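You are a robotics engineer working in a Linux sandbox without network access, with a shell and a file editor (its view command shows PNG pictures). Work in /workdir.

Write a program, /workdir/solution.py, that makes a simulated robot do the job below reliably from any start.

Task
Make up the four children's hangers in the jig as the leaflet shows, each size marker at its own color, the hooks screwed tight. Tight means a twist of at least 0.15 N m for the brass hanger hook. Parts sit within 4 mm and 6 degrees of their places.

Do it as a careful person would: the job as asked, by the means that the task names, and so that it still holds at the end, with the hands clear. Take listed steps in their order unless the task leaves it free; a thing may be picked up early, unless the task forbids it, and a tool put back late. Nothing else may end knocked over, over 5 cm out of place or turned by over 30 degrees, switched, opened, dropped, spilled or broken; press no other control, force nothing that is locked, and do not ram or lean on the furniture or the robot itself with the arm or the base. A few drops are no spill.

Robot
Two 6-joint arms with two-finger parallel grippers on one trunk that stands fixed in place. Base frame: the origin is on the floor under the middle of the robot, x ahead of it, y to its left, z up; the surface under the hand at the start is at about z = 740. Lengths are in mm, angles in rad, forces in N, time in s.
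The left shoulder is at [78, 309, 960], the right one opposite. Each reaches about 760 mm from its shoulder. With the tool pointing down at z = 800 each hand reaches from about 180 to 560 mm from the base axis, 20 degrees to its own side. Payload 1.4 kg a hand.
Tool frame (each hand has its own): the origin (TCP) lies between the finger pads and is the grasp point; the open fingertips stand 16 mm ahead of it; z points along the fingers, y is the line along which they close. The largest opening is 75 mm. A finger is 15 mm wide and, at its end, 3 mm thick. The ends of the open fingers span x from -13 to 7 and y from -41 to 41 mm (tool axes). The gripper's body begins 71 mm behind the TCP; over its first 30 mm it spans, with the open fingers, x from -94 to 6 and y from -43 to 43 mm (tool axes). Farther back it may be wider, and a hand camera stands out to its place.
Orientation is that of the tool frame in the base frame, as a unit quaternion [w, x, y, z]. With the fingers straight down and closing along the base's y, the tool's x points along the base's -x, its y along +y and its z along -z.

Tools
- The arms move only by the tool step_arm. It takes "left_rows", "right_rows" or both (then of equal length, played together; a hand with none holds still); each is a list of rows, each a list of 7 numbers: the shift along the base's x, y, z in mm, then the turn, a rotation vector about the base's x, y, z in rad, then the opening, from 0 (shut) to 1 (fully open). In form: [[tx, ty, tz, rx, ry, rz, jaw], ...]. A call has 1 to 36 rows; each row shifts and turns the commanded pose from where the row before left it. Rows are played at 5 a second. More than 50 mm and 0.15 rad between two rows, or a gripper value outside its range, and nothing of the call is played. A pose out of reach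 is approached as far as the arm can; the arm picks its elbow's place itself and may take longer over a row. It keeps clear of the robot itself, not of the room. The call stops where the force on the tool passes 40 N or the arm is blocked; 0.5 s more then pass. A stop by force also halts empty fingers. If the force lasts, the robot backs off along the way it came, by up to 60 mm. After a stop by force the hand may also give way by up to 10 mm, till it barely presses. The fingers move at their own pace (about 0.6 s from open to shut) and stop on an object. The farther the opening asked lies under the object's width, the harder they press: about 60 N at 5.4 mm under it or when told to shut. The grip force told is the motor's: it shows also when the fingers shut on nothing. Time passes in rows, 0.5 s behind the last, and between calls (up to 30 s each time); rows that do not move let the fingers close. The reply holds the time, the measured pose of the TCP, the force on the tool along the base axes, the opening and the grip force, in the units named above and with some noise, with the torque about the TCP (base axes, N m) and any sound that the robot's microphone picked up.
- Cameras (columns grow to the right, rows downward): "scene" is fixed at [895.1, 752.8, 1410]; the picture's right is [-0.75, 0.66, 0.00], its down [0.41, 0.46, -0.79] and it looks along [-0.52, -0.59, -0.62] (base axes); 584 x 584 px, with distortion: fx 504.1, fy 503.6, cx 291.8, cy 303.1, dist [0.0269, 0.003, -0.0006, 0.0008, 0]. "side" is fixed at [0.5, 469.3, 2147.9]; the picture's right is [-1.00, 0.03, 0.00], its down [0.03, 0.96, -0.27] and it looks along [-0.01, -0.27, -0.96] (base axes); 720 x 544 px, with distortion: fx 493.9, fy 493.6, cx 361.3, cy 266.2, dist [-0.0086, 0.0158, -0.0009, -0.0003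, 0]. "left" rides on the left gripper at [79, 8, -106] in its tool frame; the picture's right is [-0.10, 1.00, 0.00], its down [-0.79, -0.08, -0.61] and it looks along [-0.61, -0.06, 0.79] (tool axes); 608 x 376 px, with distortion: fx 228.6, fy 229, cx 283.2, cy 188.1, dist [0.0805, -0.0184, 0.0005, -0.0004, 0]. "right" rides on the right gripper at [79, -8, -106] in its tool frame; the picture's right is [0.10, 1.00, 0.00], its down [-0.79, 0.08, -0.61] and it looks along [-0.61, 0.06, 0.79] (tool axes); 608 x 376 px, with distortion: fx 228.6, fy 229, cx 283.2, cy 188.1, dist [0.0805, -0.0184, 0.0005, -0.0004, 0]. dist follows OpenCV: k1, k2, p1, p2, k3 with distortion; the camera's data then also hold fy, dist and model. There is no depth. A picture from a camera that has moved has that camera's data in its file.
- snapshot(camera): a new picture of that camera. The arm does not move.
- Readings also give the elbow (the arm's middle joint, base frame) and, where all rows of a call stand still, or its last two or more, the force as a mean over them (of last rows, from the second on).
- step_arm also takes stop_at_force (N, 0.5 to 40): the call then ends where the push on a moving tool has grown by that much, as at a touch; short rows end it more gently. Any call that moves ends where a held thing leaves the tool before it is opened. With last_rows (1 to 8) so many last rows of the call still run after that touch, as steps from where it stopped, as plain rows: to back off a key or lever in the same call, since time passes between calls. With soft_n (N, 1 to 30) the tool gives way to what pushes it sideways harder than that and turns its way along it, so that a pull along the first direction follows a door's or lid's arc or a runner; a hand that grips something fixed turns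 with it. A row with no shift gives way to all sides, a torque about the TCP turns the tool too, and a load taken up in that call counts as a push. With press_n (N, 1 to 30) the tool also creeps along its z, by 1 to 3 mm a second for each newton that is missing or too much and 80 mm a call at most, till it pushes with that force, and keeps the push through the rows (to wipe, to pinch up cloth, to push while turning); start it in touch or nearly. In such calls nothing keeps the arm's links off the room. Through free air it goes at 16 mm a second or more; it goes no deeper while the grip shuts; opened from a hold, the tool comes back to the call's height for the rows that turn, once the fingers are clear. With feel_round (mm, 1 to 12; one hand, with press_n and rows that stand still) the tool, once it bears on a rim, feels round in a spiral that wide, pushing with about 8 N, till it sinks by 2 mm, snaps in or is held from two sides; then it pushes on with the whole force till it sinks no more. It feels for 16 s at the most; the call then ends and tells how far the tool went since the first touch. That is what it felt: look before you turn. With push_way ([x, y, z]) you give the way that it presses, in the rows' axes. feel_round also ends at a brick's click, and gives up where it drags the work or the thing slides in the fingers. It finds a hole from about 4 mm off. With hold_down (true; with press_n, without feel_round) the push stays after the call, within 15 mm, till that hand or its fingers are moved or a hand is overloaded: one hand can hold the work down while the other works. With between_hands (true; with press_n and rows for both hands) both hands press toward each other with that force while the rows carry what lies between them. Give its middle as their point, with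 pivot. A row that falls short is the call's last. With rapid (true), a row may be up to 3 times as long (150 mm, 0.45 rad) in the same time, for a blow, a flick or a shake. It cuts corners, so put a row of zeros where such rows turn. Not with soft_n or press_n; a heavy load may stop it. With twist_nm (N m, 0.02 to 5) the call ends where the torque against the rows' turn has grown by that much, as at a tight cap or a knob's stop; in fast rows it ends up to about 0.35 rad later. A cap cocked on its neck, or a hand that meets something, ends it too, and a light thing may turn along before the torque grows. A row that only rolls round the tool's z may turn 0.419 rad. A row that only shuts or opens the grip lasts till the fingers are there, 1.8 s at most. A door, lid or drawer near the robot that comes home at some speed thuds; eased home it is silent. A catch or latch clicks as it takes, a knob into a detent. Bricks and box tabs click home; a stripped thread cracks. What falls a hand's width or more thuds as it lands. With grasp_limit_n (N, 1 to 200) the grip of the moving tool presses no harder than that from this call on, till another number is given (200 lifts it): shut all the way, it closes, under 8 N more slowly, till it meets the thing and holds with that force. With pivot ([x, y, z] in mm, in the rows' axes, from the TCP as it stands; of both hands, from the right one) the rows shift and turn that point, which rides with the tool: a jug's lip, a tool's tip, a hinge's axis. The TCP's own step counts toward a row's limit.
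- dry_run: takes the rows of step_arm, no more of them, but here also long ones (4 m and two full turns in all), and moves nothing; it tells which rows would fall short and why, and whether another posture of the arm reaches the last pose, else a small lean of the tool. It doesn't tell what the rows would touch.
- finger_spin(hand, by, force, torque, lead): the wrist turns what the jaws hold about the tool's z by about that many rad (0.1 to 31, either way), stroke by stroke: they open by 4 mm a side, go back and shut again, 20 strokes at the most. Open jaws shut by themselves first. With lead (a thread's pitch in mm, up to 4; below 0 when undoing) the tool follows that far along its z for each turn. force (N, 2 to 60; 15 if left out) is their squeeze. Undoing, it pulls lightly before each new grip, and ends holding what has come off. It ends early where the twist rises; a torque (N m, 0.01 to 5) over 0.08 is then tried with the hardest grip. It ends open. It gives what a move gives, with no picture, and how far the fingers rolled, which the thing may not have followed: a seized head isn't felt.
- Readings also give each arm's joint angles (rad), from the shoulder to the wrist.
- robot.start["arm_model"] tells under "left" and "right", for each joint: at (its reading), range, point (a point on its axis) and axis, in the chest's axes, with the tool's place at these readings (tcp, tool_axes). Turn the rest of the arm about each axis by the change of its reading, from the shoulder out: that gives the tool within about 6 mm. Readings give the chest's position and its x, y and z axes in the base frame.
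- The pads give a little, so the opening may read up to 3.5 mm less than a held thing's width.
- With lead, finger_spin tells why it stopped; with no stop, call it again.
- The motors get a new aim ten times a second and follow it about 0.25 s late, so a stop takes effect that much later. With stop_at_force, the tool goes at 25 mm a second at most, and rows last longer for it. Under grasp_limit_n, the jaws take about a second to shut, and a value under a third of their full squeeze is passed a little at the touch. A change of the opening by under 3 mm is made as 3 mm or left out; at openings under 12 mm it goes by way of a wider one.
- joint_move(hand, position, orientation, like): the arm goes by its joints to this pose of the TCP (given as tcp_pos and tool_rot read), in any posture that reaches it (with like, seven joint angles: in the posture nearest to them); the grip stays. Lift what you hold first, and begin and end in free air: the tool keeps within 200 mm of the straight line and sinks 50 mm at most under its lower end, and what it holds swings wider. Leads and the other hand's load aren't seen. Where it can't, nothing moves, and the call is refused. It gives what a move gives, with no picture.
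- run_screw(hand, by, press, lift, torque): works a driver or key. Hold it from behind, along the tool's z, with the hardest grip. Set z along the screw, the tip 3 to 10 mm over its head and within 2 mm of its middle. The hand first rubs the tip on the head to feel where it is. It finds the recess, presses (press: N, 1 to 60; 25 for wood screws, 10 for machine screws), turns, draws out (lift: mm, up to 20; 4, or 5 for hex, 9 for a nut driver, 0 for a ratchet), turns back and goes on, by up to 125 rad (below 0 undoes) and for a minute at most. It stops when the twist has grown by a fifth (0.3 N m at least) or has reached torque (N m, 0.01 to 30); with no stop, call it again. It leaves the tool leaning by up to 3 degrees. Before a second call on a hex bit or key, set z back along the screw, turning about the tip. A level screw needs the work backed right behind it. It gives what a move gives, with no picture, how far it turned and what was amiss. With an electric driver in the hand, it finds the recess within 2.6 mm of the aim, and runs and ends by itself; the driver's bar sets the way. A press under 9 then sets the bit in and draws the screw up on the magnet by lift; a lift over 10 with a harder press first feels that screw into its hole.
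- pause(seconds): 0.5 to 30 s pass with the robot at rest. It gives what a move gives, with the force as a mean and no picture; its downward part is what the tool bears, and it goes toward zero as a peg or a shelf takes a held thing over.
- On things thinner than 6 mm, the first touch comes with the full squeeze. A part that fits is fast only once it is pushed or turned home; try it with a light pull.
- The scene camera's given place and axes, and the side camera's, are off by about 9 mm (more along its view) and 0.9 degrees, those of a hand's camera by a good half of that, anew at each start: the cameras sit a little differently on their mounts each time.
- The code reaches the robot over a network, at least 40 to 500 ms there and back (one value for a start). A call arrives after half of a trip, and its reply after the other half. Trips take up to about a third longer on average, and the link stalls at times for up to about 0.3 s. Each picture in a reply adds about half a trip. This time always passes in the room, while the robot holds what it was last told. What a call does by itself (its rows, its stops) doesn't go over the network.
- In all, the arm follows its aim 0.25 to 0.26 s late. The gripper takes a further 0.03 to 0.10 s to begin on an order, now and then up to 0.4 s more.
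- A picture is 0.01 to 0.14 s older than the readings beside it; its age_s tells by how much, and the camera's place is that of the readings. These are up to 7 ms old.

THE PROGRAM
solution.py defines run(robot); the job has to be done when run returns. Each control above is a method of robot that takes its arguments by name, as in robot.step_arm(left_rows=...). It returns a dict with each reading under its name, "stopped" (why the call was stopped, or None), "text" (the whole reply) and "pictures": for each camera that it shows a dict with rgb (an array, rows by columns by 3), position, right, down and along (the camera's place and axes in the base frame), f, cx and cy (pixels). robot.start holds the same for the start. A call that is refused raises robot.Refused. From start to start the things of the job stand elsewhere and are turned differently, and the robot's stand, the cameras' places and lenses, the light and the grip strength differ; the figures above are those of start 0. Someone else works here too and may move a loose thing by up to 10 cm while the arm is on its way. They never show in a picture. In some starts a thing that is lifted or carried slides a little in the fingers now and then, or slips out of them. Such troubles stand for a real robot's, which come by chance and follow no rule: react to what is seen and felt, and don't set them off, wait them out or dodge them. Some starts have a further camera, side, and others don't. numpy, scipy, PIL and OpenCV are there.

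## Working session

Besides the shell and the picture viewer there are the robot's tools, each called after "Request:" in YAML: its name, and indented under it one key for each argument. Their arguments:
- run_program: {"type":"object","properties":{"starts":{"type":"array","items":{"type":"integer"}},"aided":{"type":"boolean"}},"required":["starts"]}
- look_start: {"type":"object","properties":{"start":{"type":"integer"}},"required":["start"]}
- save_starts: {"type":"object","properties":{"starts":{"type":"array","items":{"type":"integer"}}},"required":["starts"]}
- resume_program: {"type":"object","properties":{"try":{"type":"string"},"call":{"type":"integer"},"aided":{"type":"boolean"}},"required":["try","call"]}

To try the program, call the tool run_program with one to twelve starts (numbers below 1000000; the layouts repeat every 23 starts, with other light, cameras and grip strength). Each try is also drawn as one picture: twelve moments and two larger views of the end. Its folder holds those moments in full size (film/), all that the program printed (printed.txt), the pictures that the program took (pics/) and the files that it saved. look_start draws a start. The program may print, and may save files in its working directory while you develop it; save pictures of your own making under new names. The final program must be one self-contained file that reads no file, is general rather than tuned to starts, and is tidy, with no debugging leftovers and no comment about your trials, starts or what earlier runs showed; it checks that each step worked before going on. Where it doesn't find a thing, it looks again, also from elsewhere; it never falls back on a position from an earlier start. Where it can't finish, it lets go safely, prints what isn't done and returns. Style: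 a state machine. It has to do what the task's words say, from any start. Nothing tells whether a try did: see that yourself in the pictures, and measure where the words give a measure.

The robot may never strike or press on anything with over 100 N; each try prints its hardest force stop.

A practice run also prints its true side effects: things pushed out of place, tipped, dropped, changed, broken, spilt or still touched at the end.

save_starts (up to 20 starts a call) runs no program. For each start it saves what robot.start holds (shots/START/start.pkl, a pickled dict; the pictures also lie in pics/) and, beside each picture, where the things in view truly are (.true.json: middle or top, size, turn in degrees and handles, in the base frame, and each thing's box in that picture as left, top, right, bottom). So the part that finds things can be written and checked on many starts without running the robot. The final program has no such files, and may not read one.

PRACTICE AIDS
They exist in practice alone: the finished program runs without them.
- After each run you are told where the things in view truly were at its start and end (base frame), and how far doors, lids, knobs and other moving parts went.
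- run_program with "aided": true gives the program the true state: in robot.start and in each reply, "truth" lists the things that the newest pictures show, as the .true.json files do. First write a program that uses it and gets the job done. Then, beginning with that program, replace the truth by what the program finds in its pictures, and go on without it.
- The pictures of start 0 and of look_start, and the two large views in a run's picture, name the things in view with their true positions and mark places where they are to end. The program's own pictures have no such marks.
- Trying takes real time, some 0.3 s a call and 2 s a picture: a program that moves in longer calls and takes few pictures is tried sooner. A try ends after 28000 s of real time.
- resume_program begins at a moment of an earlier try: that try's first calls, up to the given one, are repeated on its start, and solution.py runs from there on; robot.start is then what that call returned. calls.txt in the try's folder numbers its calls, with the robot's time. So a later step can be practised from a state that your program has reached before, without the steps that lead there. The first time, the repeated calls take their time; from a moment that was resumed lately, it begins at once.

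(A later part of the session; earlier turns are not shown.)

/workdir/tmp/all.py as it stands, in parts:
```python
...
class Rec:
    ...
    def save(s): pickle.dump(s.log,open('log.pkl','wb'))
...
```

```bash
cd /workdir && cat src/m_job.py
```

```text
# ======================================================================================
# The job, as a state machine
# ======================================================================================

# Each arm first looks at these y from above, then at (y, yaw, pitch, roll) from many sides.
OVERVIEW = {"left": (520, 380, 230), "right": (-200, -60, 60)}
TOUR = {"left": [(480, 70, 0, 0), (480, 30, 20, 20), (400, -20, -12, -15), (200, -70, 5, -10), (60, -45, 25, 0),
                 (200, -10, -12, 18), (200, 60, 5, 0), (300, 0, 30, 0)],
        "right": [(120, 75, 10, 0), (100, 40, 25, 15), (-60, 25, -12, -18), (-100, 75, 0, 0), (-100, 0, 25, 0),
                  (-200, -20, -10, 18), (-150, -70, 5, 0), (-80, -40, 20, -15)]}
FIXTURES = {"jig": ("left", (0, 400)), "rack": ("left", (250, 800)), "mat": ("right", (-400, 150))}
LAYERS = ("body", "ring", "size marker", "hook")
PATIENCE = 14


class Job:
    """Each state does one step, checks it, and returns the next state. A step that fails or is refused leads to `recover`."""

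    def __init__(self, robot):
        self.robot, self.world = robot, World()
        self.left, self.right = (Arm(robot, hand, self.world) for hand in HANDS)
        self.resume = self.survey
        self.kind = self.slot = self.part = None
        self.attempts, self.given_up, self.inspected = collections.Counter(), set(), set()

    def run(self, state):
        while state:
            try:
                state = state()
            except Exception as setback:
                print("Setback: %s." % setback)
                self.attempts["setbacks"] += 1
                if self.attempts["setbacks"] > 6 * PATIENCE:
                    self.resume = self.finish
                state = self.recover if self.attempts["setbacks"] < 7 * PATIENCE else None

    def tires_of(self, what, patience=PATIENCE):
        self.attempts[what] += 1
        return self.attempts[what] > patience

    def nearer_arm(self, point):
        return self.left if point[1] > 40 else self.right

    def survey(self):
        """Look the table over with both hand cameras, calibrate the arms on the fixtures, and find the parts."""
        if self.tires_of("survey", 3):
            return self.finish
        shift = 25 * (self.attempts["survey"] - 1)
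        own, views = [], {hand: [] for hand in HANDS}
        for arm in (self.left, self.right):
            arm.jaws(WIDEST)
            sights = [((420, y), 330, (0, 0, 0)) for y in OVERVIEW[arm.hand]] + [((460, y), 290, angles) for y, *angles in TOUR[arm.hand]]
            for (x, y), distance, angles in sights:
                tool = arm.vantage(np.array([x + shift, y, TABLE]), distance + shift, *np.array(angles) * DEG)
                if tool is not None:
                    own += [arm.look()] * (arm.jaw > 0)
                    arm.travel(tool)
                    if arm.jaw > 0:
                        own.append(arm.look())
                        arm.shut(20)
                    views[arm.hand].append(arm.look())
            arm.park()
        self.take_in(own, views)
        self.left.margin = self.right.margin = 0.06
        self.resume = self.place_jig
        return self.place_jig

    def take_in(self, own, views):
        """Learn from the survey's views, of the hands' own fingers and of the table."""
        world, every = self.world, views["left"] + views["right"]
        for view in own:
            world.rig.learn(view, ["fingers"])
        for name, (hand, within) in FIXTURES.items():
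            groups = views[hand][:3], views[hand][3:]
            if name not in world.rig.fixtures and not any(find_fixture(world, name, group, within) for group in groups):
                raise Setback("the %s is not to be seen" % name)
        for view in every:
            world.learn(view)
        world.white = {hand: table_hue(views[hand]) for hand in HANDS}
        world.rig.refresh(every)
        if not read_patches(world, every):
            raise Setback("the colour patches are not to be seen")
        for view in own:
            world.rig.learn(view, ["fingers"])
        for view in every:
            world.learn(view)
        world.rig.refresh(every)
        for y in RACK_SLOTS:
            world.add("body", "rack", world.fixture("rack") @ pose((0, y, PLATE)))
        take_stock(world, [view for view in every if min(view.seen.values(), default=0) > 0.4])
        world.mark_bounds(every)
        trace("survey", world.patches, world.edge, [{k: round(q, 2) for k, q in view.seen.items()} for view in every[::4]])
        trace(" | ".join("%s %s %d %.2f" % (part.kind, part.at.round(), tilt_of(part.pose) / DEG, part.grade) for part in world.parts))

    def place_jig(self):
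        if self.attempts["jig"] and not find_again(self.left, "jig") and not self.tires_of("jig unseen", 2):
            raise Setback("the jig is not to be seen")
        goal = better_jig_place(self.world)
        if goal is None or self.tires_of("jig", 5):
            self.resume = self.choose
            return self.choose
        grip = jig_grip(self.left, goal)
        if grip is None:
            raise Setback("the jig cannot be reached")
        slide_jig(self.left, grip, goal)
        return self.place_jig

    def needs(self):
        """What is still to be mounted, as (layer, slot), in the leaflet's order and the far slots first."""
        world = self.world
        for layer in range(len(LAYERS)):
            origin = world.fixture("rack")[:3, 3] if layer == 0 else arm_base("left")
            for slot in sorted(range(len(SLOTS)), key=lambda k: -norm(slot_poses(world, k)[0][:3, 3] - origin)):
                stack = world.stack(slot)
                if len(stack) <= layer or not stack[layer].done:
                    yield layer, slot

    def choose(self):
        world = self.world
        need = next((need for need in self.needs() if need[1] not in self.given_up), None)
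        if need is None:
            return self.inspect
        layer, self.slot = need
        if self.tires_of(need):
            self.given_up.add(self.slot)
            return self.choose
        self.kind = world.patches[self.slot] if layer == 2 else LAYERS[layer]
        trace("==", self.kind, self.slot, self.attempts[need])
        if len(world.stack(self.slot)) > layer:
            self.part = world.stack(self.slot)[layer]
            return self.check
        clear = gap([part.solid for part in world.loose(self.kind)], [part.solid for part in world.stack(self.slot)], 5.0) >= 5
        if layer > 0 and clear and is_askew(world, self.slot, 5.0, 3.5) and not self.tires_of(("askew", self.slot), 3):
            return self.align
        goal = slot_poses(world, self.slot)[0][:3, 3] if layer == 0 else arm_base("left")
        self.part = min(world.loose(self.kind), default=None,
                        key=lambda part: norm(part.at - goal) / 100 + part.trials + 3 * (part.grade < SURE) - 2 * (part is self.part))
        return self.seek if self.part is None else self.fetch

    def seek(self):
        """Look for a missing part: first where one was last lost, then all over the table."""
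        world, random = self.world, np.random.default_rng(self.attempts["seek"])
        self.attempts["seek"] += 1
        places = [np.r_[x, y, TABLE] + np.r_[random.uniform(-40, 40, 2), 0] for x in (370, 590) for y in (-260, -80, 90, 270, 480)]
        if world.last_loss is not None:
            near = np.r_[world.last_loss[:2], TABLE]
            places = [near] + sorted(places, key=lambda place: norm(place - near))
        known, world.fallen = world.sure_of(self.kind), False
        for count, place in enumerate(places):
            if count == 1:
                find_again(self.nearer_arm(world.fixture(home_of(self.kind))[:3, 3]), home_of(self.kind))
            take_stock(world, look_round(self.nearer_arm(place), place, 270.0, (-45, 0, 45)), [self.kind], place)
            if world.sure_of(self.kind) > known:
                break
        return self.choose

    def fetch(self):
        """Get the part into the left hand as it is to be mounted, or else bring it a step nearer to that."""
        world, part, slot, left, right = self.world, self.part, self.slot, self.left, self.right
        handy = upright(part) and norm((part.at - arm_base("left"))[:2]) < 530
        take_stock(world, look_round(left if handy else self.nearer_arm(part.at), part.at), [part.kind], part.at)
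        if part not in world.parts:
            return self.choose
        if upright(part):
            grip = best_grip(left, part, mounting_grips(part.kind), lambda g: mounting_pose(left, part.kind, g.hold, slot) is not None)
            if grip:
                pick(left, part, grip)
                return self.mount
        grip = best_grip(right, part, offering_grips(part.kind), lambda g: meeting(right, left, part.kind, g.hold, slot) is not None)
        if grip:
            pick(right, part, grip)
            return self.pass_on
        if carry(part, self.nearer_arm(part.at)):
            part.trials += self.tires_of(("carry", self.kind, slot), 1)
            return self.choose
        return self.make_room

    def make_room(self):
        """The part cannot be taken where it is: draw it nearer, carry a neighbour off, or shove it clear."""
        part, arm = self.part, self.nearer_arm(self.part.at)
        others = [(gap([other.solid], [part.solid], 45.0), other) for other in self.world.loose() if other is not part and other.kind != "body"]
        neighbours = [other for room, other in sorted(others, key=lambda pair: pair[0]) if room < 45]
        if part.kind == "hook" and rake(arm, part) or any(carry(other, arm) for other in neighbours):
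            return self.choose
        if part.kind in DISCS and any(shove(hand, part) for hand in either_arm(arm)):
            return self.choose
        raise Setback("there is no way to take the %s" % part.kind)

    def pass_on(self):
        plan = meeting(self.right, self.left, self.kind, self.right.hold, self.slot)
        if plan is None:
            raise Setback("the %s cannot be passed on as it is held" % self.kind)
        hand_over(self.right, self.left, *plan)
        return self.mount

    def mount(self):
        self.left.make_way(slot_poses(self.world, self.slot)[0][:3, 3])
        {"body": seat_body, "hook": start_hook}.get(self.kind, thread_disc)(self.left, self.slot)
        self.part.grade = 1.0
        return self.screw if self.kind == "hook" else self.check

    def screw(self):
        screw_hook(self.left, self.slot)
        return self.check

    def check(self):
        """Look at the part just mounted. One that is not home counts as loose again; a hook is screwed on."""
        world, part, slot = self.world, self.part, self.slot
        views = look_at_hanger(self.left, slot, (-55, 0, 55) if part.kind in ("body", "hook") else (-45, 45))
        if part.kind == "body":
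            seen = measure_hanger(world, slot, views) > 0.35
            part.done = seen and (len(world.stack(slot)) > 1 or not is_askew(world, slot, 2.5 + 0.4 * part.trials, 4.0))
        else:
            measure_on_stud(world, part, views)
            measure_hanger(world, slot, views, IN_SLOT / 2)
            height = measure_on_stud(world, part, views)
            seen = height is not None
            part.done = seen and height < 2.5 and (part.twist > TWIST or part.kind != "hook")
        if not seen:
            for gone in world.stack(slot)[world.stack(slot).index(part):]:
                world.lose(gone)
            return self.seek
        if not part.done and part.kind == "hook":
            return self.screw
        if not part.done:
            part.slot, part.trials = None, part.trials + 1
        return self.choose

    def align(self):
        self.part = None
        if not any(straighten(arm, self.slot) for arm in (self.left, self.right)):
            raise Setback("the hanger cannot be reached")
        measure_hanger(self.world, self.slot, look_at_hanger(self.left, self.slot))
        return self.choose

    def inspect(self):
        """Look at each finished hanger once more, and have one straightened that has shifted in its slot."""
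        world = self.world
        for self.slot in set(range(len(SLOTS))) - self.given_up - self.inspected:
            if measure_hanger(world, self.slot, look_at_hanger(self.left, self.slot)) < 0.35:
                world.stack(self.slot)[0].done = False
                return self.choose
            if is_askew(world, self.slot, 2.2, 3.0) and not self.tires_of(("inspect", self.slot), 3):
                return self.align
            self.inspected.add(self.slot)
        return self.put_jig_back

    def jig_is_out(self):
        return self.world.jig_home is not None and displacement(self.world.fixture("jig"), self.world.jig_home) > 1

    def put_jig_back(self):
        """Slide the jig back to where it stood; the hangers are then looked over again."""
        if not self.jig_is_out() or self.tires_of("jig back", 8):
            return self.finish
        for goal, arm in ((goal, arm) for goal in ways_back(self.world) for arm in (self.left, self.right)):
            grip = jig_grip(arm, goal)
            if grip is not None:
                self.part = None
                self.inspected.clear()
                find_again(arm, "jig")
                slide_jig(arm, grip, goal)
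                find_again(self.left, "jig")
                return self.inspect
        return self.finish

    def free_hands(self):
        """Put down what is held, open what is shut on something, and lift the hands."""
        for arm in sorted((self.right, self.left), key=lambda arm: arm.held is not None):
            if arm.held and not self.tires_of(("put down", self.attempts["setbacks"] // 3), 2):
                back_off(arm, 25.0)
                set_down(arm)
            if arm.held:
                put_down_anyhow(arm)
            if arm.jaw == 0:
                arm.jaws(arm.opening + 16)
            if arm.tool[2, 3] < TABLE + 130 or arm.clearance(arm.tool, self.world.solids(), enough=25.0) < 25:
                back_off(arm, max(HOVER, TABLE + 135 - arm.tool[2, 3]))

    def recover(self):
        if self.part:
            self.part.trials += 1
        self.free_hands()
        if self.resume != self.choose:
            return self.resume
        find_again(self.left, "jig")
        return self.seek if self.world.fallen else self.choose

    def finish(self):
        self.resume = self.finish
        self.free_hands()
        self.right.park()
        self.left.park()

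    def report(self):
        if not self.world.patches:
            return print("Not done: the jig, the rack and the mat were not all found, so nothing was mounted.")
        for layer, slot in self.needs():
            print("Not done: the %s at the %s patch." % (LAYERS[layer], self.world.patches[slot]))
        crooked = [slot for slot in self.inspected if is_askew(self.world, slot, 4.0, 6.0)]
        for slot in crooked:
            print("Not done: the hanger at the %s patch does not sit straight." % self.world.patches[slot])
        if self.jig_is_out():
            print("Not done: the jig is not back where it stood.")
        if not any(self.needs()) and not crooked:
            twists = ", ".join("%.2f" % self.world.stack(slot)[-1].twist for slot in range(len(SLOTS)))
            print("All four hangers are made up; their hooks are tight at %s N m." % twists)


def run(robot):
    job = Job(robot)
    job.run(job.survey)
    job.report()
```

```bash
cd /workdir && cat runs/032_start119/printed.txt; wc -l runs/032_start119/calls.txt; grep -n -i "stop" runs/032_start119/calls.txt | head -30; tail -5 runs/032_start119/calls.txt; cat src/f_arm.py
```

```text
Setback: the ring is not where it was.
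Not done: the jig is not back where it stood.
All four hangers are made up; their hooks are tight at 0.30, 0.29, 0.29, 0.29 N m.
1928 runs/032_start119/calls.txt
1924 3483.7 s snapshot
1925 3488.8 s step_arm
1926 3488.9 s snapshot
1927 3490.7 s step_arm
1928 3496.3 s step_arm


# ======================================================================================
# Moving an arm
# ======================================================================================

class Setback(Exception):
    """A step did not work out; the state machine looks again and takes it up anew."""


class Bump(Setback):
    """An arm has run into something."""


class Arm:
    """One arm. Poses given to it are true poses in the room; it corrects for the arm's errors."""

    def __init__(self, robot, hand, world):
        self.robot, self.hand, self.world, self.rig = robot, hand, world, world.rig
        self.note(robot.start)
        self.command, self.jaw = self.read, self.opening
        self.held, self.hold, self.width = None, np.eye(4), 0.0
        self.margin = 0.12
        world.arms[hand] = self

    def note(self, reply):
        w, x, y, z = reply[self.hand + "_tool_rot"]
        self.read = pose(reply[self.hand + "_tcp_pos"], Rotation.from_quat([x, y, z, w]).as_matrix())
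        self.force = np.array(reply[self.hand + "_ft_force"], float)
        self.moment = np.array(reply[self.hand + "_moment"], float)
        self.opening = float(reply[self.hand + "_opening"])
        self.joints = np.delete(reply[self.hand + "_joint angles"], 2)

    @property
    def tool(self):
        return self.rig.true_tool(self.hand, self.read)

    @property
    def aim(self):
        """The true pose that the arm is told to take; against a touch it lies beyond the tool."""
        return self.rig.true_tool(self.hand, self.command)

    def room(self, tool):
        """How far the joints are from their ends, both as they read and as they truly stand."""
        if meets_robot(tool):
            return -1.0
        return min(joint_room(self.rig.read_joints(self.hand, tool)), joint_room(backward(self.hand, tool)))

    def solids(self, tool=None, opening=None):
        tool = self.tool if tool is None else tool
        solids = arm_solids(self.hand, tool, self.opening if opening is None else opening)
        return solids + ([(self.held.shape, tool @ self.hold)] if self.held else [])

    def as_read(self, tool):
        joints = self.rig.read_joints(self.hand, tool)
        if joint_room(joints) < 0:
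            raise Setback("a pose is out of reach")
        return forward(self.hand, joints)[0]

    def send(self, goals, jaws=None, **options):
        """Play one row for each goal (a pose as the arm reads it). Tells whether the call was stopped."""
        jaws = [self.jaw] * len(goals) if jaws is None else jaws
        for first in range(0, len(goals), 36):
            rows, before = [], self.command
            for goal, jaw in zip(goals[first:first + 36], jaws[first:first + 36]):
                step = np.r_[goal[:3, 3] - before[:3, 3], turn_vector(goal[:3, :3] @ before[:3, :3].T)]
                rows.append([*map(float, step.round(5)), float(np.clip(jaw / WIDEST, 0, 1))])
                before, self.jaw = goal, jaw
            reply = self.robot.step_arm(**{self.hand + "_rows": rows}, **options)
            self.command = before
            for arm in self.world.arms.values():
                arm.note(reply)
            stop = reply["stopped"] or ("fell short" if "as far as the arm can" in reply["text"] else None)
            if stop:
                trace("  stopped", self.hand, stop)
                self.command = self.read
            for arm in self.world.arms.values():
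                arm.check_load(stop or "")
            if stop and ("blocked" in stop or "force on the tool" in stop):
                raise Bump("the %s arm has run into something" % self.hand)
            if stop:
                return stop
        return None

    def check_load(self, stop):
        gone = "(%s hand): the held thing left" % self.hand in stop or self.opening < self.width - max(1.6, 0.2 * self.width)
        if self.held and self.jaw == 0 and gone:
            raise Setback("the %s slipped out of the fingers" % self.lose_load().kind)

    def lose_load(self):
        """Until it is found, the part is taken to have fallen back to where it was picked up."""
        part, self.held = self.held, None
        part.grade, self.world.fallen, self.world.last_loss = 0.0, True, self.tool[:3, 3]
        return part

    def follow(self, waypoints, pace=30.0, spin=0.13, rest=0, **options):
        """Go straight from one pose (as read) to the next."""
        goals = [self.command]
        for point in waypoints:
            start, (length, angle) = goals[-1], apart(goals[-1], point)
            count = max(1, math.ceil(max(length / pace, angle / spin) - 1e-6))
            goals += [blend(start, point, (k + 1) / count) for k in range(count)]
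        return self.send(goals[1:] + goals[-1:] * rest, **options)

    def line(self, tool, pace=15.0, **options):
        """Go straight to a pose."""
        start, (length, angle) = self.aim, apart(self.aim, tool)
        count = max(1, int(max(length / 40, angle / 0.25)))
        return self.follow([self.as_read(blend(start, tool, (k + 1) / count)) for k in range(count)], pace, **options)

    def push(self, shift, pace=5.0, **options):
        """Shift the aim, keeping whatever pressure there is."""
        return self.follow([shifted(self.command, shift)], pace, **options)

    def spin(self, point, angle, feed=0.0, **options):
        """Turn about the upright through a point, rising by feed."""
        start, count = self.aim, math.ceil(abs(angle) / 0.14)
        shares = np.arange(1, count + 1) / count
        goals = [shifted(turned_about(start, point, turn(EZ * angle * share)), EZ * feed * share) for share in shares]
        return self.send([self.as_read(goal) for goal in goals], **options)

    def settle(self, tool, tolerance=0.5, tries=4):
        """In free air, correct until the readings say that the tool is there."""
        goal = self.as_read(tool)
        for _ in range(tries):
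            length, angle = apart(self.read, goal)
            if length < tolerance and angle < 0.6 * DEG * max(1.0, tolerance):
                break
            turned = goal[:3, :3] @ self.read[:3, :3].T @ self.command[:3, :3]
            self.follow([pose(self.command[:3, 3] + goal[:3, 3] - self.read[:3, 3], turned)], 10.0, rest=1)
            self.command = goal

    def jaws(self, opening):
        if abs(opening - self.jaw) > 0.5:
            self.send([self.command] * 3, [opening] * 3)

    def shut(self, force):
        self.send([self.command] * 5, [0.0] * 5, grasp_limit_n=force)

    def take(self, part, hold):
        self.held, self.hold, self.width = part, hold, self.opening

    def twist(self):
        """The torque against a clockwise turn about the upright through the fingers."""
        return float(self.moment[2])

    def look(self):
        data = self.robot.snapshot(camera=self.hand)["pictures"][self.hand]
        return View(data, self.hand, self.opening, self.held and (self.held.shape, self.hold))

    def observe(self):
        """A picture that is aligned with the fixtures."""
        view = self.look()
        self.world.learn(view)
        return view

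    def clearance(self, tool, obstacles, opening=None, enough=15.0):
        solids = self.solids(tool, opening)
        return gap(solids, obstacles, min(enough, self.world.headroom(solids)))

    def sweep(self, a, b):
        """Joint angles on the way from one posture to another."""
        count = max(1, math.ceil(np.abs(b - a).max() / 0.07))
        return [a + (b - a) * (k + 1) / count for k in range(count)]

    def raised(self, tool, height):
        """A posture above this pose, drawn in toward the arm's base as far as reach demands."""
        inward = unit((arm_base(self.hand) - tool[:3, 3]) * (1, 1, 0))
        for back in range(0, 260, 10):
            above = shifted(tool, EZ * height + inward * back)
            if self.room(above) > self.margin:
                return self.rig.read_joints(self.hand, above)
        return None

    def detours(self, here, tool):
        """Lists of postures to go by: none, then higher and higher ones, then such as come in from the side."""
        yield []
        floor = max(here[2, 3], tool[2, 3])
        for aside, height in itertools.product((None,) + tuple(range(8)), (0, 30, 60, 100, 140, 190)):
            shift = np.zeros(3) if aside is None else 75 * level(self.bearing(tool[:3, 3]) + math.pi + aside * 135 * DEG)
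            stops = [self.raised(p, floor + height - p[2, 3]) for p in (here, shifted(tool, shift))]
            yield stops if aside is None else stops + [self.raised(shifted(tool, shift), 5)]
            if aside is not None:
                yield [self.raised(shifted(here, shift), 5), self.raised(shifted(here, shift), floor + height - here[2, 3]),
                       self.raised(tool, floor + height - tool[2, 3])]

    def route(self, tool):
        """Postures that lead to the pose with room to spare; None if there is no way."""
        obstacles = self.world.obstacles(self)
        start, end = backward(self.hand, self.command), self.rig.read_joints(self.hand, tool)
        start = self.joints if start is None else start
        if joint_room(end) < 0:
            return None
        here = self.aim
        ends = [(at, min(room - 1, 0.7 * room)) for at in (here, tool) for room in [self.clearance(at, obstacles)]]

        def free(joints, ample):
            at = self.rig.tool_at(self.hand, joints)
            wanted = min([ample] + [room + 0.15 * apart(at, place)[0] for place, room in ends])
            return (meets_robot(here) or not meets_robot(at)) and self.clearance(at, obstacles, enough=max(wanted, 1.0)) >= wanted

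        for ample in (12.0, 4.0):
            for stops in self.detours(here, tool):
                if all(stop is not None for stop in stops):
                    stops = [start] + stops + [end]
                    way = [joints for a, b in zip(stops, stops[1:]) for joints in self.sweep(a, b)]
                    if all(free(joints, ample) for joints in way[::3] + way[1::3] + way[2::3]):
                        return way
        return None

    def travel(self, tool):
        """Go to a pose through free air."""
        way = self.route(tool)
        if way is None:
            raise Setback("no free way for the %s hand" % self.hand)
        poses = [forward(self.hand, joints)[0] for joints in way]
        if self.follow(poses, 40.0, rest=1):
            raise Setback("the %s hand was stopped on its way" % self.hand)
        if apart(self.read, self.command)[0] > 4:
            self.settle(tool, 2.0)

    def park(self):
        home = pose((230, 100 + 380 * SIDE[self.hand], 1000), tool_axes(0))
        if apart(self.aim, home)[0] > 20:
            self.travel(home)

    def make_way(self, point):
        """Have the other arm leave the place where this one is to work."""
        for other in self.world.arms.values():
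            if other is not self and SIDE[other.hand] * (other.tool[1, 3] - point[1]) < 330:
                other.park()

    def facing(self, target, distance, yaw, pitch=0.0, roll=0.0):
        """The pose from which the camera has the target in the free middle of its picture."""
        axes = tool_axes(yaw, pitch, roll)
        sight = unit((-0.38, -0.06 * SIDE[self.hand], 0.92))
        return pose(target - axes @ (sight * distance + MOUNT[self.hand][:3, 3]), axes)

    def bearing(self, point):
        return heading(point - arm_base(self.hand))

    def vantage(self, target, distance, yaw, pitch=0.0, roll=0.0):
        """A free pose near the one asked for from which the camera faces the target, or None."""
        obstacles = self.world.obstacles(self)
        options = itertools.product((0, -20, 20, 45, 70, 100), (0, 6, 12, 18, 26, 34), (0, 15, 30, 50))
        for farther, lean, back in sorted(options, key=lambda o: abs(o[0]) / 20 + o[1] / 6 + o[2] / 10):
            outward = self.bearing(target)
            heads = yaw - np.clip(wrap(yaw - outward), -back * DEG, back * DEG)
            tool = self.facing(target, distance + farther, heads, pitch, roll)
            tool = turned_about(tool, target, turn(-level(outward + math.pi / 2) * lean * DEG))
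            if self.room(tool) > self.margin and self.clearance(tool, obstacles) > 12:
                return tool
        return None
```

```bash
cd /workdir && python3 -c "
from PIL import Image
import glob
S=[111,113,114,116,118,119,120,121,124,125,127,128]
ims=[]
for s in S:
    f=sorted(glob.glob('runs/032_start%d/film/11_*'%s))[0]
    im=Image.open(f); ims.append(im); print(im.size)
W,H=ims[0].size
M=Image.new('RGB',(W*3,H*4))
for i,im in enumerate(ims): M.paste(im,((i%3)*W,(i//3)*H))
M.save('tmp/m032.png')
"
```

```text
(640, 400)
(640, 400)
(640, 400)
(640, 400)
(640, 400)
(640, 400)
(640, 400)
(640, 400)
(640, 400)
(640, 400)
(640, 400)
(640, 400)
```

View /workdir/tmp/m032.png

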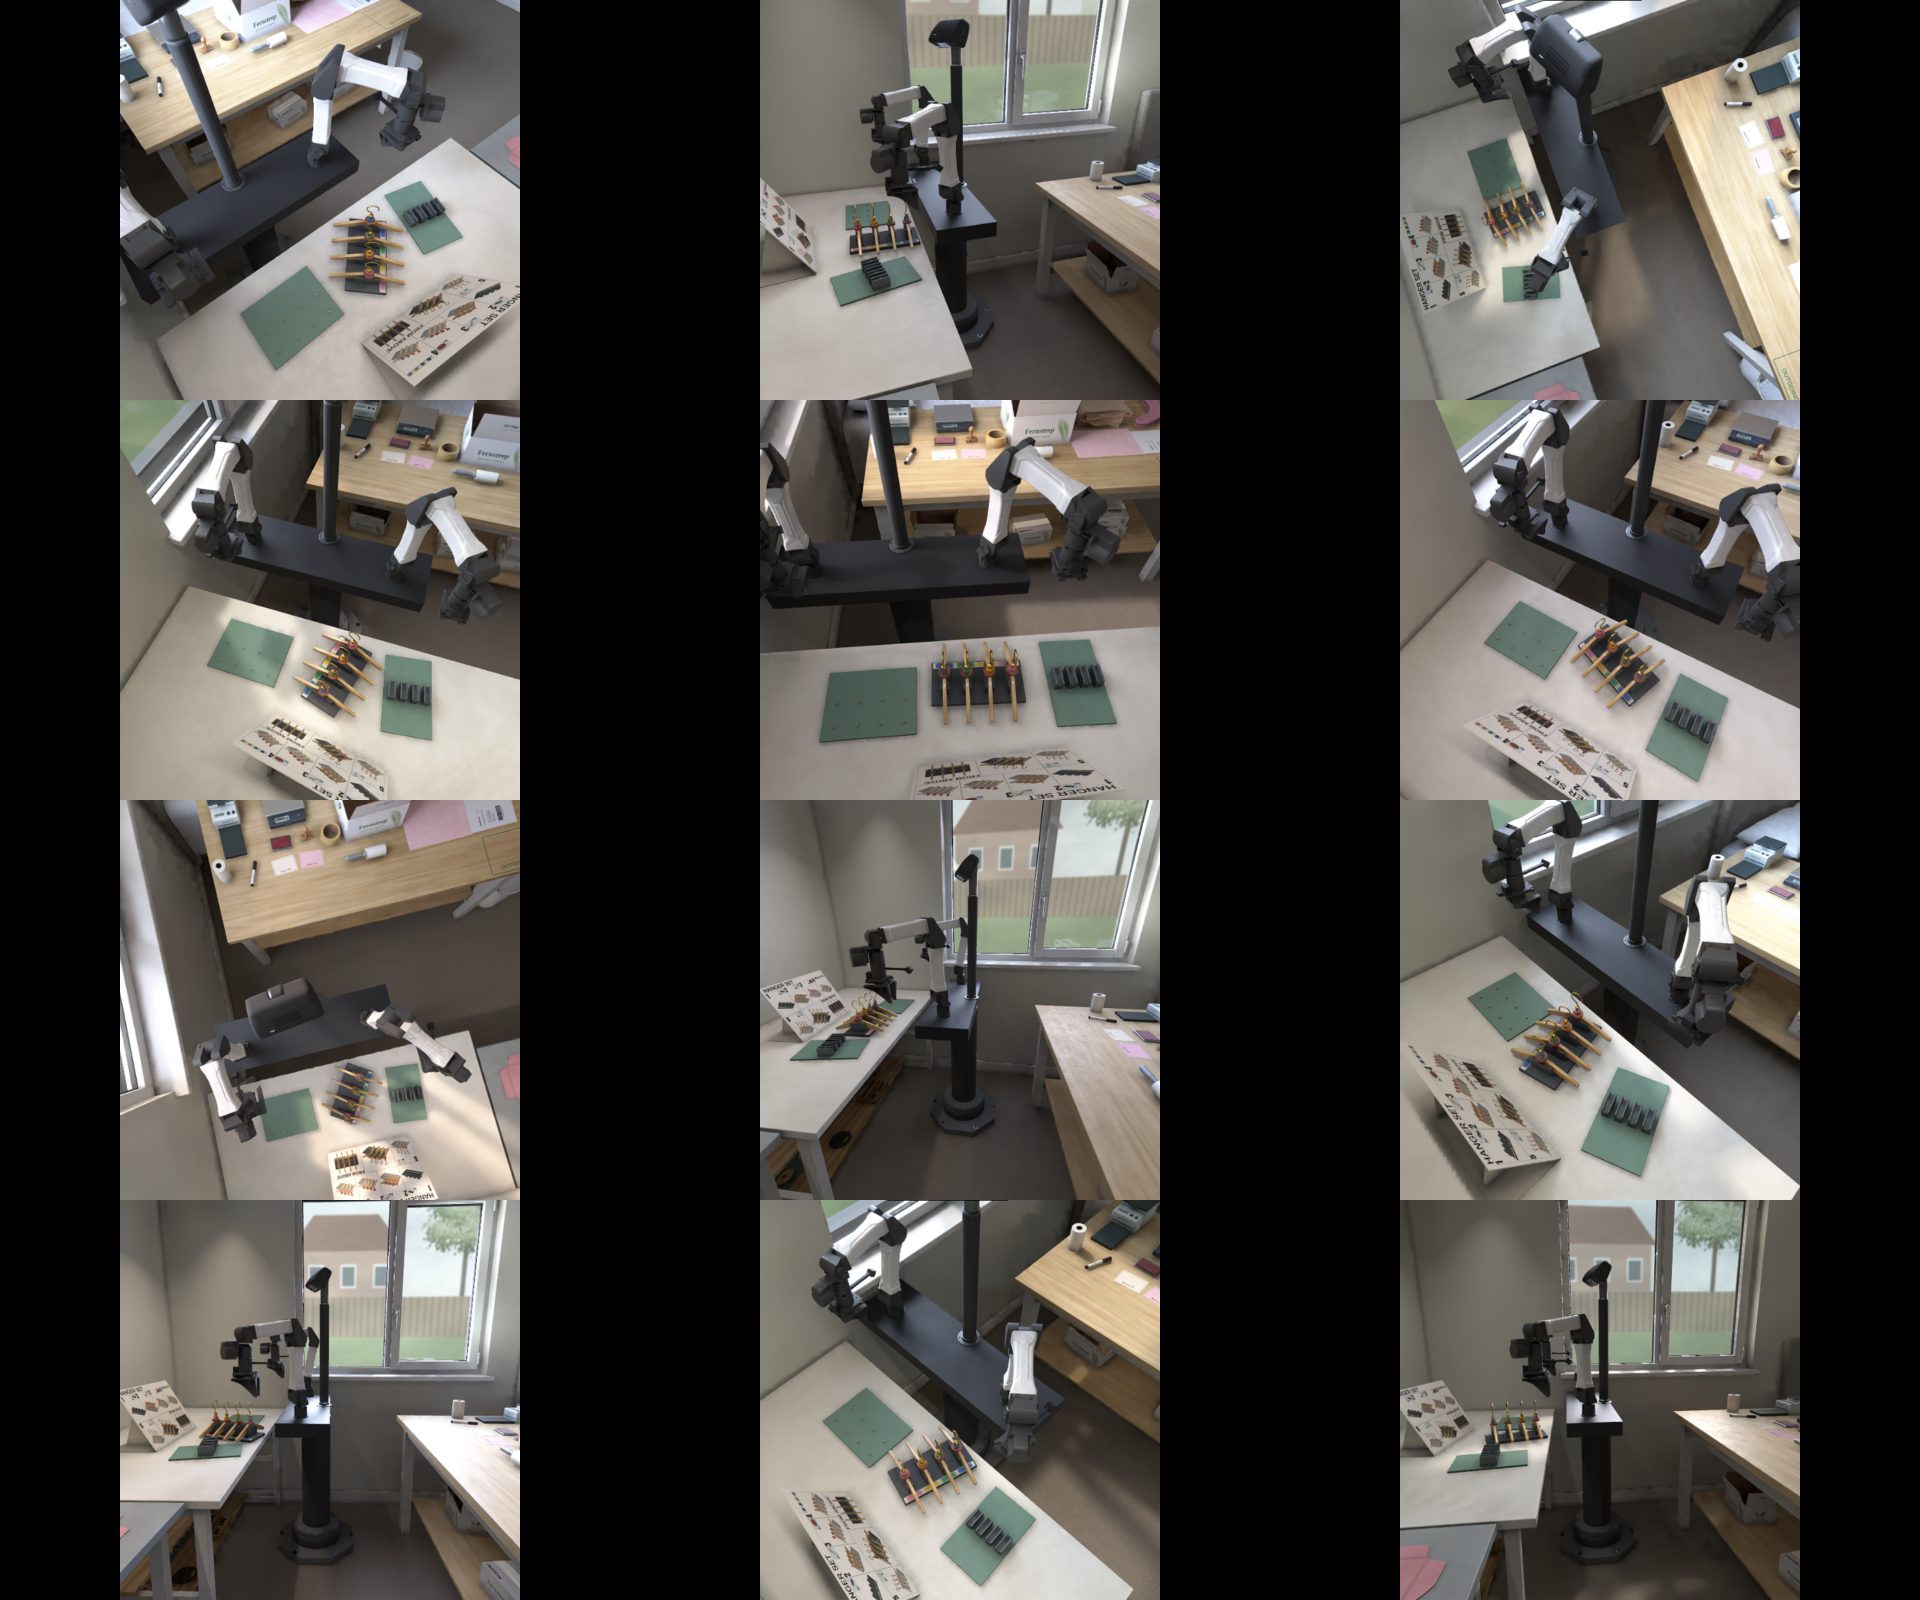

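View /workdir/runs/032_start119/film.png

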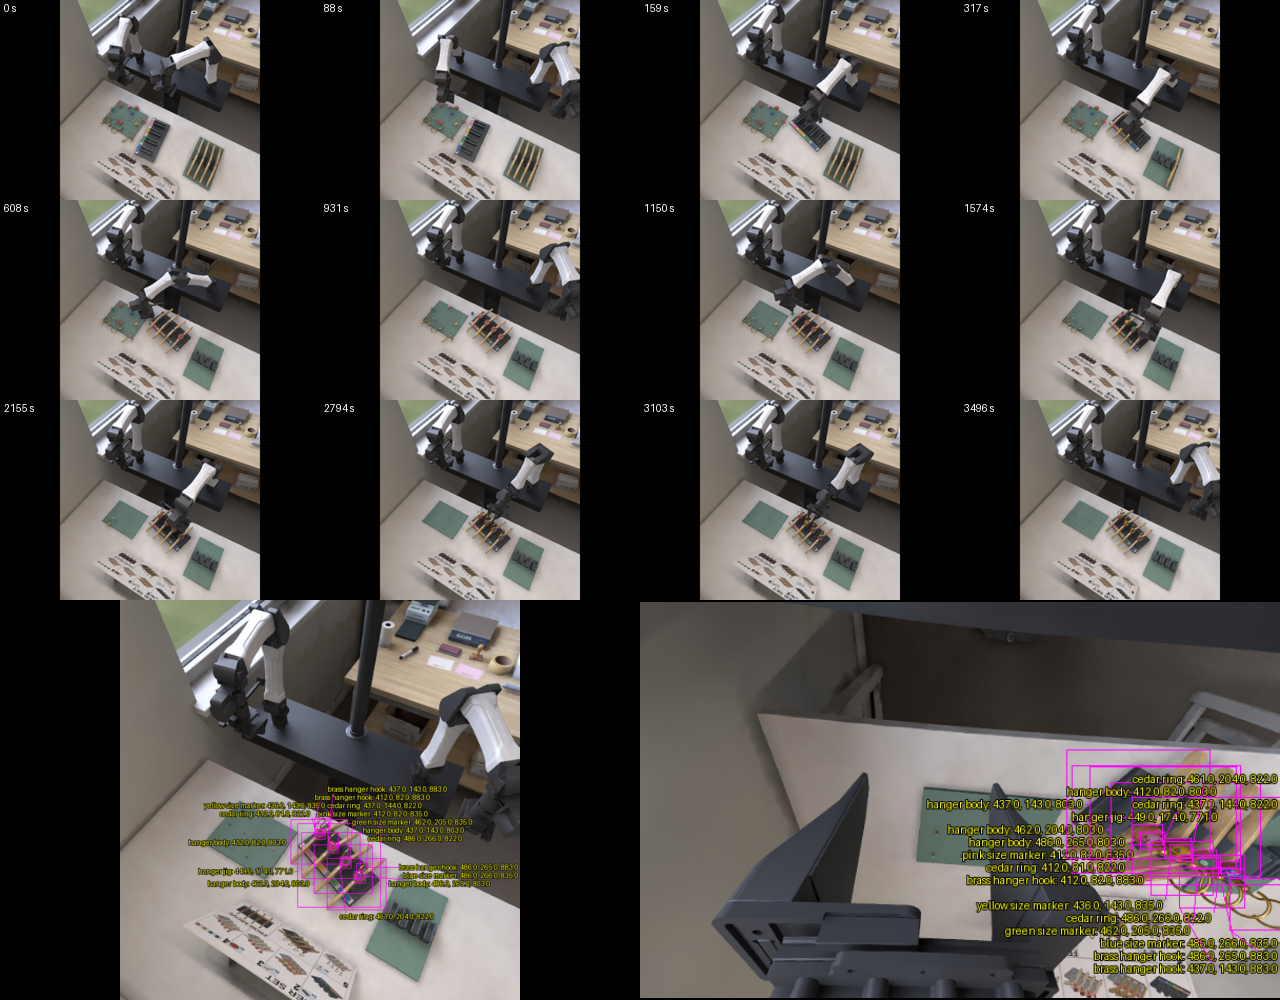

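```bash
cd /workdir && cat tmp/k10.py; cat tmp/k6.py; cat build.sh; grep -n "slide\|drag\|stopped" runs/031_start53/printed.txt | tail -75 | cut -c1-220
```

```text
import glob,re,numpy as np
for d in sorted(glob.glob('/workdir/runs/03*')):
    T=open(d+'/trace.txt').read().split('\n'); out=[]; on=False; seen=set()
    for l in T:
        if 'STATE put_jig_back' in l: on=True
        if not on: continue
        m=re.search(r'slide (\w+) \[\s*([-\d.]+) .*\[(.*?)\]$',l)
        if m: v=np.array(m[3].split(),float); out.append('| %s@%s %dmm %d:'%(m[1][0],m[2][:-1],np.hypot(*v[:2]),v[5])); seen=set()
        m=re.search(r'hanger (\d) ([\d.]+) moved \[(.*?)\] off \[(.*?)\]',l)
        if m and m[1] not in seen: seen.add(m[1]); out.append('%.1f'%np.linalg.norm(np.array(m[3].split(),float)[:2]))
        if 'straighten' in l: out.append('S')
    if out: print(d[14:],*out)
from dev import *
import dev
dev.trace=lambda *a:None
def simulate(run,shift,rng):
    j=job_at(run,9999,'place_jig') if False else None
    f=sorted(glob.glob(rundir(run)+'/st/*_place_jig.pkl'))[0]; j=job_at(run,int(os.path.basename(f)[:4]),'place_jig'); w=j.world
    def put(fr): w.rig.place("jig", SHAPES["jig"], (fr[0, 3], fr[1, 3], heading(fr[:3, 0])), Rig.PLACE / 2)
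    f0=w.fixture('jig'); others=w.solids(['jig'])
    for _ in range(200*bool(shift)):
        fr=shifted(f0,level(rng.uniform(0,7))*rng.uniform(40,100))
        if gap([(SHAPES['jig'],fr)],others,6.)>5 and fr[0,3]>w.edge+110: put(fr); break
    home=w.fixture('jig'); goal=better_jig_place(w)
    if goal is None: return 'stays'
    ok=jig_grip(j.left,goal) is not None
    put(goal); w.jig_home=home
    for k in range(4):
        base=slot_poses(w,k)[0]
        for kind in ('body','ring',w.patches[k],'hook'):
            p=(w.loose(kind) or [w.add(kind,'mat',np.eye(4))])[0]; p.put(base@pose(EZ*SEATS[kind]),'jig'); p.slot=k; p.done=True
    out=[]
    def slide(arm,local,g): out.append('%s %.1f'%(arm.hand[0],displacement(g,home))); put(g)
    dev.slide_jig=slide; dev.find_again=lambda *a:None
    while j.put_jig_back()!=j.finish: pass
    return (home[:2,3].round(),round(heading(home[:3,0])/DEG),goal[:2,3],round(heading(goal[:3,0])/DEG),'grip' if ok else 'NOGRIP',out,'FAIL' if j.jig_is_out() else 'ok')
part=int(os.environ['PART'])
for d in sorted(glob.glob('runs/030_*'))[part::2]:
    run=os.path.basename(d); rng=np.random.default_rng(int(run[9:]))
    for s in range(int(os.environ.get('N',3))):
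        t=time.time(); r=simulate(run,s,rng); print(run[9:],s,fmt(r),'%ds'%(time.time()-t),flush=True)
    dev._logs.clear()
#!/bin/bash
# build.sh final          -> solution.py without any debugging
# build.sh ['python line'] -> development build, with the line appended
cd /workdir
if [ "$1" = final ]; then cat src/*.py | grep -v '^ *trace(' > solution.py; else (cat src/*.py exp/rec.py; echo "$1") > solution.py; fi
python3 -m py_compile solution.py
```

```bash
cd /workdir && awk '$2>2700' runs/032_start119/calls.txt | head -120 | tr '\n' ';' | cut -c1-4000; grep -n "def strain" -A14 src/*.py; grep -n "def crowding" -A12 src/*.py; grep -n "def cheapest" -A18 src/*.py; grep -n "def descend" -A22 src/*.py; grep -n "def back_off" -A22 src/*.py
```

```text
1535 2700.1 s step_arm;1536 2701.1 s step_arm;1537 2702.0 s step_arm;1538 2703.1 s step_arm;1539 2704.5 s step_arm;1540 2706.3 s step_arm;1541 2713.2 s step_arm;1542 2713.3 s snapshot;1543 2717.2 s step_arm;1544 2717.2 s snapshot;1545 2724.5 s step_arm;1546 2724.5 s snapshot;1547 2727.0 s step_arm;1548 2727.1 s snapshot;1549 2732.1 s step_arm;1550 2732.2 s snapshot;1551 2736.0 s step_arm;1552 2736.0 s snapshot;1553 2738.9 s step_arm;1554 2739.0 s snapshot;1555 2743.4 s step_arm;1556 2743.5 s snapshot;1557 2748.6 s step_arm;1558 2748.7 s snapshot;1559 2750.8 s step_arm;1560 2750.9 s snapshot;1561 2756.0 s step_arm;1562 2756.1 s snapshot;1563 2761.2 s step_arm;1564 2761.2 s snapshot;1565 2763.2 s step_arm;1566 2763.3 s snapshot;1567 2768.5 s step_arm;1568 2768.6 s snapshot;1569 2770.8 s step_arm;1570 2770.9 s snapshot;1571 2775.6 s step_arm;1572 2775.7 s snapshot;1573 2779.7 s step_arm;1574 2779.7 s snapshot;1575 2786.7 s step_arm;1576 2786.8 s snapshot;1577 2793.6 s step_arm;1578 2793.6 s snapshot;1579 2794.6 s step_arm;1580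 2795.5 s step_arm;1581 2796.5 s step_arm;1582 2797.5 s step_arm;1583 2798.5 s step_arm;1584 2801.1 s step_arm;1585 2802.8 s step_arm;1586 2803.8 s step_arm;1587 2804.8 s step_arm;1588 2805.8 s step_arm;1589 2807.0 s step_arm;1590 2808.4 s step_arm;1591 2810.2 s step_arm;1592 2817.2 s step_arm;1593 2817.3 s snapshot;1594 2821.2 s step_arm;1595 2821.2 s snapshot;1596 2828.3 s step_arm;1597 2828.4 s snapshot;1598 2830.8 s step_arm;1599 2830.9 s snapshot;1600 2835.9 s step_arm;1601 2836.0 s snapshot;1602 2840.7 s step_arm;1603 2840.8 s snapshot;1604 2842.9 s step_arm;1605 2842.9 s snapshot;1606 2848.3 s step_arm;1607 2848.4 s snapshot;1608 2853.6 s step_arm;1609 2853.7 s snapshot;1610 2855.9 s step_arm;1611 2855.9 s snapshot;1612 2861.0 s step_arm;1613 2861.0 s snapshot;1614 2866.1 s step_arm;1615 2866.2 s snapshot;1616 2867.9 s step_arm;1617 2868.0 s snapshot;1618 2873.0 s step_arm;1619 2873.1 s snapshot;1620 2875.4 s step_arm;1621 2875.5 s snapshot;1622 2880.5 s step_arm;1623 2880.6 s snapshot;1624 2884.7 s step_arm;1625 2884.7 s snapshot;1626 2891.7 s step_arm;1627 2891.7 s snapshot;1628 2898.2 s step_arm;1629 2898.2 s snapshot;1630 2899.2 s step_arm;1631 2900.2 s step_arm;1632 2901.2 s step_arm;1633 2902.1 s step_arm;1634 2904.7 s step_arm;1635 2905.7 s step_arm;1636 2907.5 s step_arm;1637 2908.4 s step_arm;1638 2909.4 s step_arm;1639 2910.4 s step_arm;1640 2911.6 s step_arm;1641 2913.0 s step_arm;1642 2914.8 s step_arm;1643 2921.8 s step_arm;1644 2921.8 s snapshot;1645 2926.5 s step_arm;1646 2926.6 s snapshot;1647 2933.4 s step_arm;1648 2933.5 s snapshot;1649 2936.4 s step_arm;1650 2936.5 s snapshot;1651 2941.1 s step_arm;1652 2941.2 s snapshot;1653 2946.4 s step_arm;1654 2946.4 s snapshot;
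src/i_grips.py:118:def strain(arm, tool):
src/i_grips.py-119-    """A cost for a pose that is awkward for the arm; infinite where it is out of reach."""
src/i_grips.py-120-    joints = backward(arm.hand, tool)
src/i_grips.py-121-    if joint_room(joints) < arm.margin or arm.room(tool) < arm.margin:
src/i_grips.py-122-        return np.inf
src/i_grips.py-123-    return 0.35 * abs(joints[5]) + 0.1 / (arm.room(tool) + 0.02)
src/i_grips.py-124-
src/i_grips.py-125-
src/i_grips.py-126-def cheapest(options, extra):
src/i_grips.py-127-    """Of (cost, option) pairs, the option whose cost plus extra(option) is the least; None if all are infinite."""
src/i_grips.py-128-    best = np.inf, None
src/i_grips.py-129-    for cost, option in sorted(options, key=lambda pair: pair[0]):
src/i_grips.py-130-        if cost >= best[0]:
src/i_grips.py-131-            break
src/i_grips.py-132-        best = min(best, (cost + extra(option), option), key=lambda pair: pair[0])
src/i_grips.py:136:def crowding(arm, tool, opening, obstacles, width=None, heights=(0, 12, HOVER)):
src/i_grips.py-137-    """A cost for how little room the hand has when it comes in to this pose."""
src/i_grips.py-138-    poses = [shifted(tool, way_in(tool) * height) for height in heights]
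src/i_grips.py-139-    fingers = [] if width is None else hand_solids(arm.hand, tool, (opening + width) / 2)[:2]
src/i_grips.py-140-    if arm.room(poses[-1]) < arm.margin or arm.world.headroom(hand_solids(arm.hand, tool, opening) + fingers) < 0.3:
src/i_grips.py-141-        return np.inf
src/i_grips.py-142-    free = gap(fingers, obstacles, 5.0) + 1
src/i_grips.py-143-    for at in poses:
src/i_grips.py-144-        free = gap(arm_solids(arm.hand, at, opening), obstacles, free) if free > 0.5 else free
src/i_grips.py-145-    return 0.12 * (6.0 - free) ** 2 if free > 0.5 else np.inf
src/i_grips.py-146-
src/i_grips.py-147-
src/i_grips.py-148-def can_slide(world, part, shift):
src/i_grips.py:126:def cheapest(options, extra):
src/i_grips.py-127-    """Of (cost, option) pairs, the option whose cost plus extra(option) is the least; None if all are infinite."""
src/i_grips.py-128-    best = np.inf, None
src/i_grips.py-129-    for cost, option in sorted(options, key=lambda pair: pair[0]):
src/i_grips.py-130-        if cost >= best[0]:
src/i_grips.py-131-            break
src/i_grips.py-132-        best = min(best, (cost + extra(option), option), key=lambda pair: pair[0])
src/i_grips.py-133-    return best[1]
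src/i_grips.py-134-
src/i_grips.py-135-
src/i_grips.py-136-def crowding(arm, tool, opening, obstacles, width=None, heights=(0, 12, HOVER)):
src/i_grips.py-137-    """A cost for how little room the hand has when it comes in to this pose."""
src/i_grips.py-138-    poses = [shifted(tool, way_in(tool) * height) for height in heights]
src/i_grips.py-139-    fingers = [] if width is None else hand_solids(arm.hand, tool, (opening + width) / 2)[:2]
src/i_grips.py-140-    if arm.room(poses[-1]) < arm.margin or arm.world.headroom(hand_solids(arm.hand, tool, opening) + fingers) < 0.3:
src/i_grips.py-141-        return np.inf
src/i_grips.py-142-    free = gap(fingers, obstacles, 5.0) + 1
src/i_grips.py-143-    for at in poses:
src/i_grips.py-144-        free = gap(arm_solids(arm.hand, at, opening), obstacles, free) if free > 0.5 else free
src/j_skills.py:79:def descend(arm, tool, height, slack=5.5):
src/j_skills.py-80-    """Come in to a pose, or within `slack` of it; the last piece begins from a corrected place."""
src/j_skills.py-81-    above = shifted(tool, way_in(tool) * height)
src/j_skills.py-82-    arm.line(above)
src/j_skills.py-83-    arm.settle(above, 0.7)
src/j_skills.py-84-    if arm.push(-way_in(tool) * height, 4.0, rest=1) or apart(arm.tool, tool)[0] > slack:
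src/j_skills.py-85-        raise Setback("something is in the way of the fingers")
src/j_skills.py-86-    if apart(arm.tool, tool)[0] <= 5.5:
src/j_skills.py-87-        arm.settle(tool, 0.8, 2)
src/j_skills.py-88-
src/j_skills.py-89-
src/j_skills.py-90-def grasp(arm, part, grip, frame):
src/j_skills.py-91-    """Shut the fingers on a part that has this pose, and make sure that they hold it."""
src/j_skills.py-92-    missed = inverse(arm.tool) @ frame @ grip.local
src/j_skills.py-93-    arm.shut(SQUEEZE[part.kind])
src/j_skills.py-94-    trace("  grasp", part.kind, missed[:3, 3], arm.opening, arm.force)
src/j_skills.py-95-    if not max(1.8, grip.width - 3.5) < arm.opening < grip.width + 2.5:
src/j_skills.py-96-        raise Setback("the fingers missed the %s" % part.kind)
src/j_skills.py-97-    arm.take(part, shifted(grip.hold, missed[:3, 3] * (1, 0, 1)))
src/j_skills.py-98-
src/j_skills.py-99-
src/j_skills.py-100-def pick(arm, part, grip):
src/j_skills.py-101-    tool = part.pose @ grip.local
src/j_skills.py:130:def back_off(arm, height=HOVER):
src/j_skills.py-131-    """Lift the hand straight out as far as the arm can; for the rest of the height it is drawn in too."""
src/j_skills.py-132-    way = way_in(arm.aim)
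src/j_skills.py-133-    straight = max([up for up in np.linspace(0, height, 9) if arm.room(shifted(arm.aim, way * up)) > 0.02], default=0.0)
src/j_skills.py-134-    above = arm.raised(shifted(arm.aim, way * straight), height - straight) if straight < height else None
src/j_skills.py-135-    arm.follow([shifted(arm.command, way * straight)] + ([] if above is None else [forward(arm.hand, above)[0]]), 10.0, rest=1)
src/j_skills.py-136-
src/j_skills.py-137-
src/j_skills.py-138-def set_down(arm, firm=True):
src/j_skills.py-139-    """Put the held part on a free spot, upright if that can be done, or else back where it was."""
src/j_skills.py-140-    world, part = arm.world, arm.held
src/j_skills.py-141-    tool = rack_pose(arm) if part.kind == "body" else None
src/j_skills.py-142-    if tool is None:
src/j_skills.py-143-        tool = resting_pose(arm, part, arm.hold, arm.opening + 14, free_spots(world, part, abs(arm.hold[2, 2]) > 0.7))
src/j_skills.py-144-    if tool is None:
src/j_skills.py-145-        tool = part.pose @ inverse(arm.hold)
src/j_skills.py-146-    trace("set down", part.kind, tool[:3, 3], tool[:3, 2], round(tilt_of(tool @ arm.hold) / DEG))
src/j_skills.py-147-    frame = tool @ arm.hold
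src/j_skills.py-148-    arm.make_way(tool[:3, 3])
src/j_skills.py-149-    arm.travel(shifted(tool, way_in(tool) * (HOVER if firm else 2 * HOVER)))
src/j_skills.py-150-    if firm:
src/j_skills.py-151-        look_at_load(arm)
src/j_skills.py-152-        tool = shifted(tool, EZ * (lowest([(part.shape, frame)]) - lowest([(part.shape, tool @ arm.hold)])))
```

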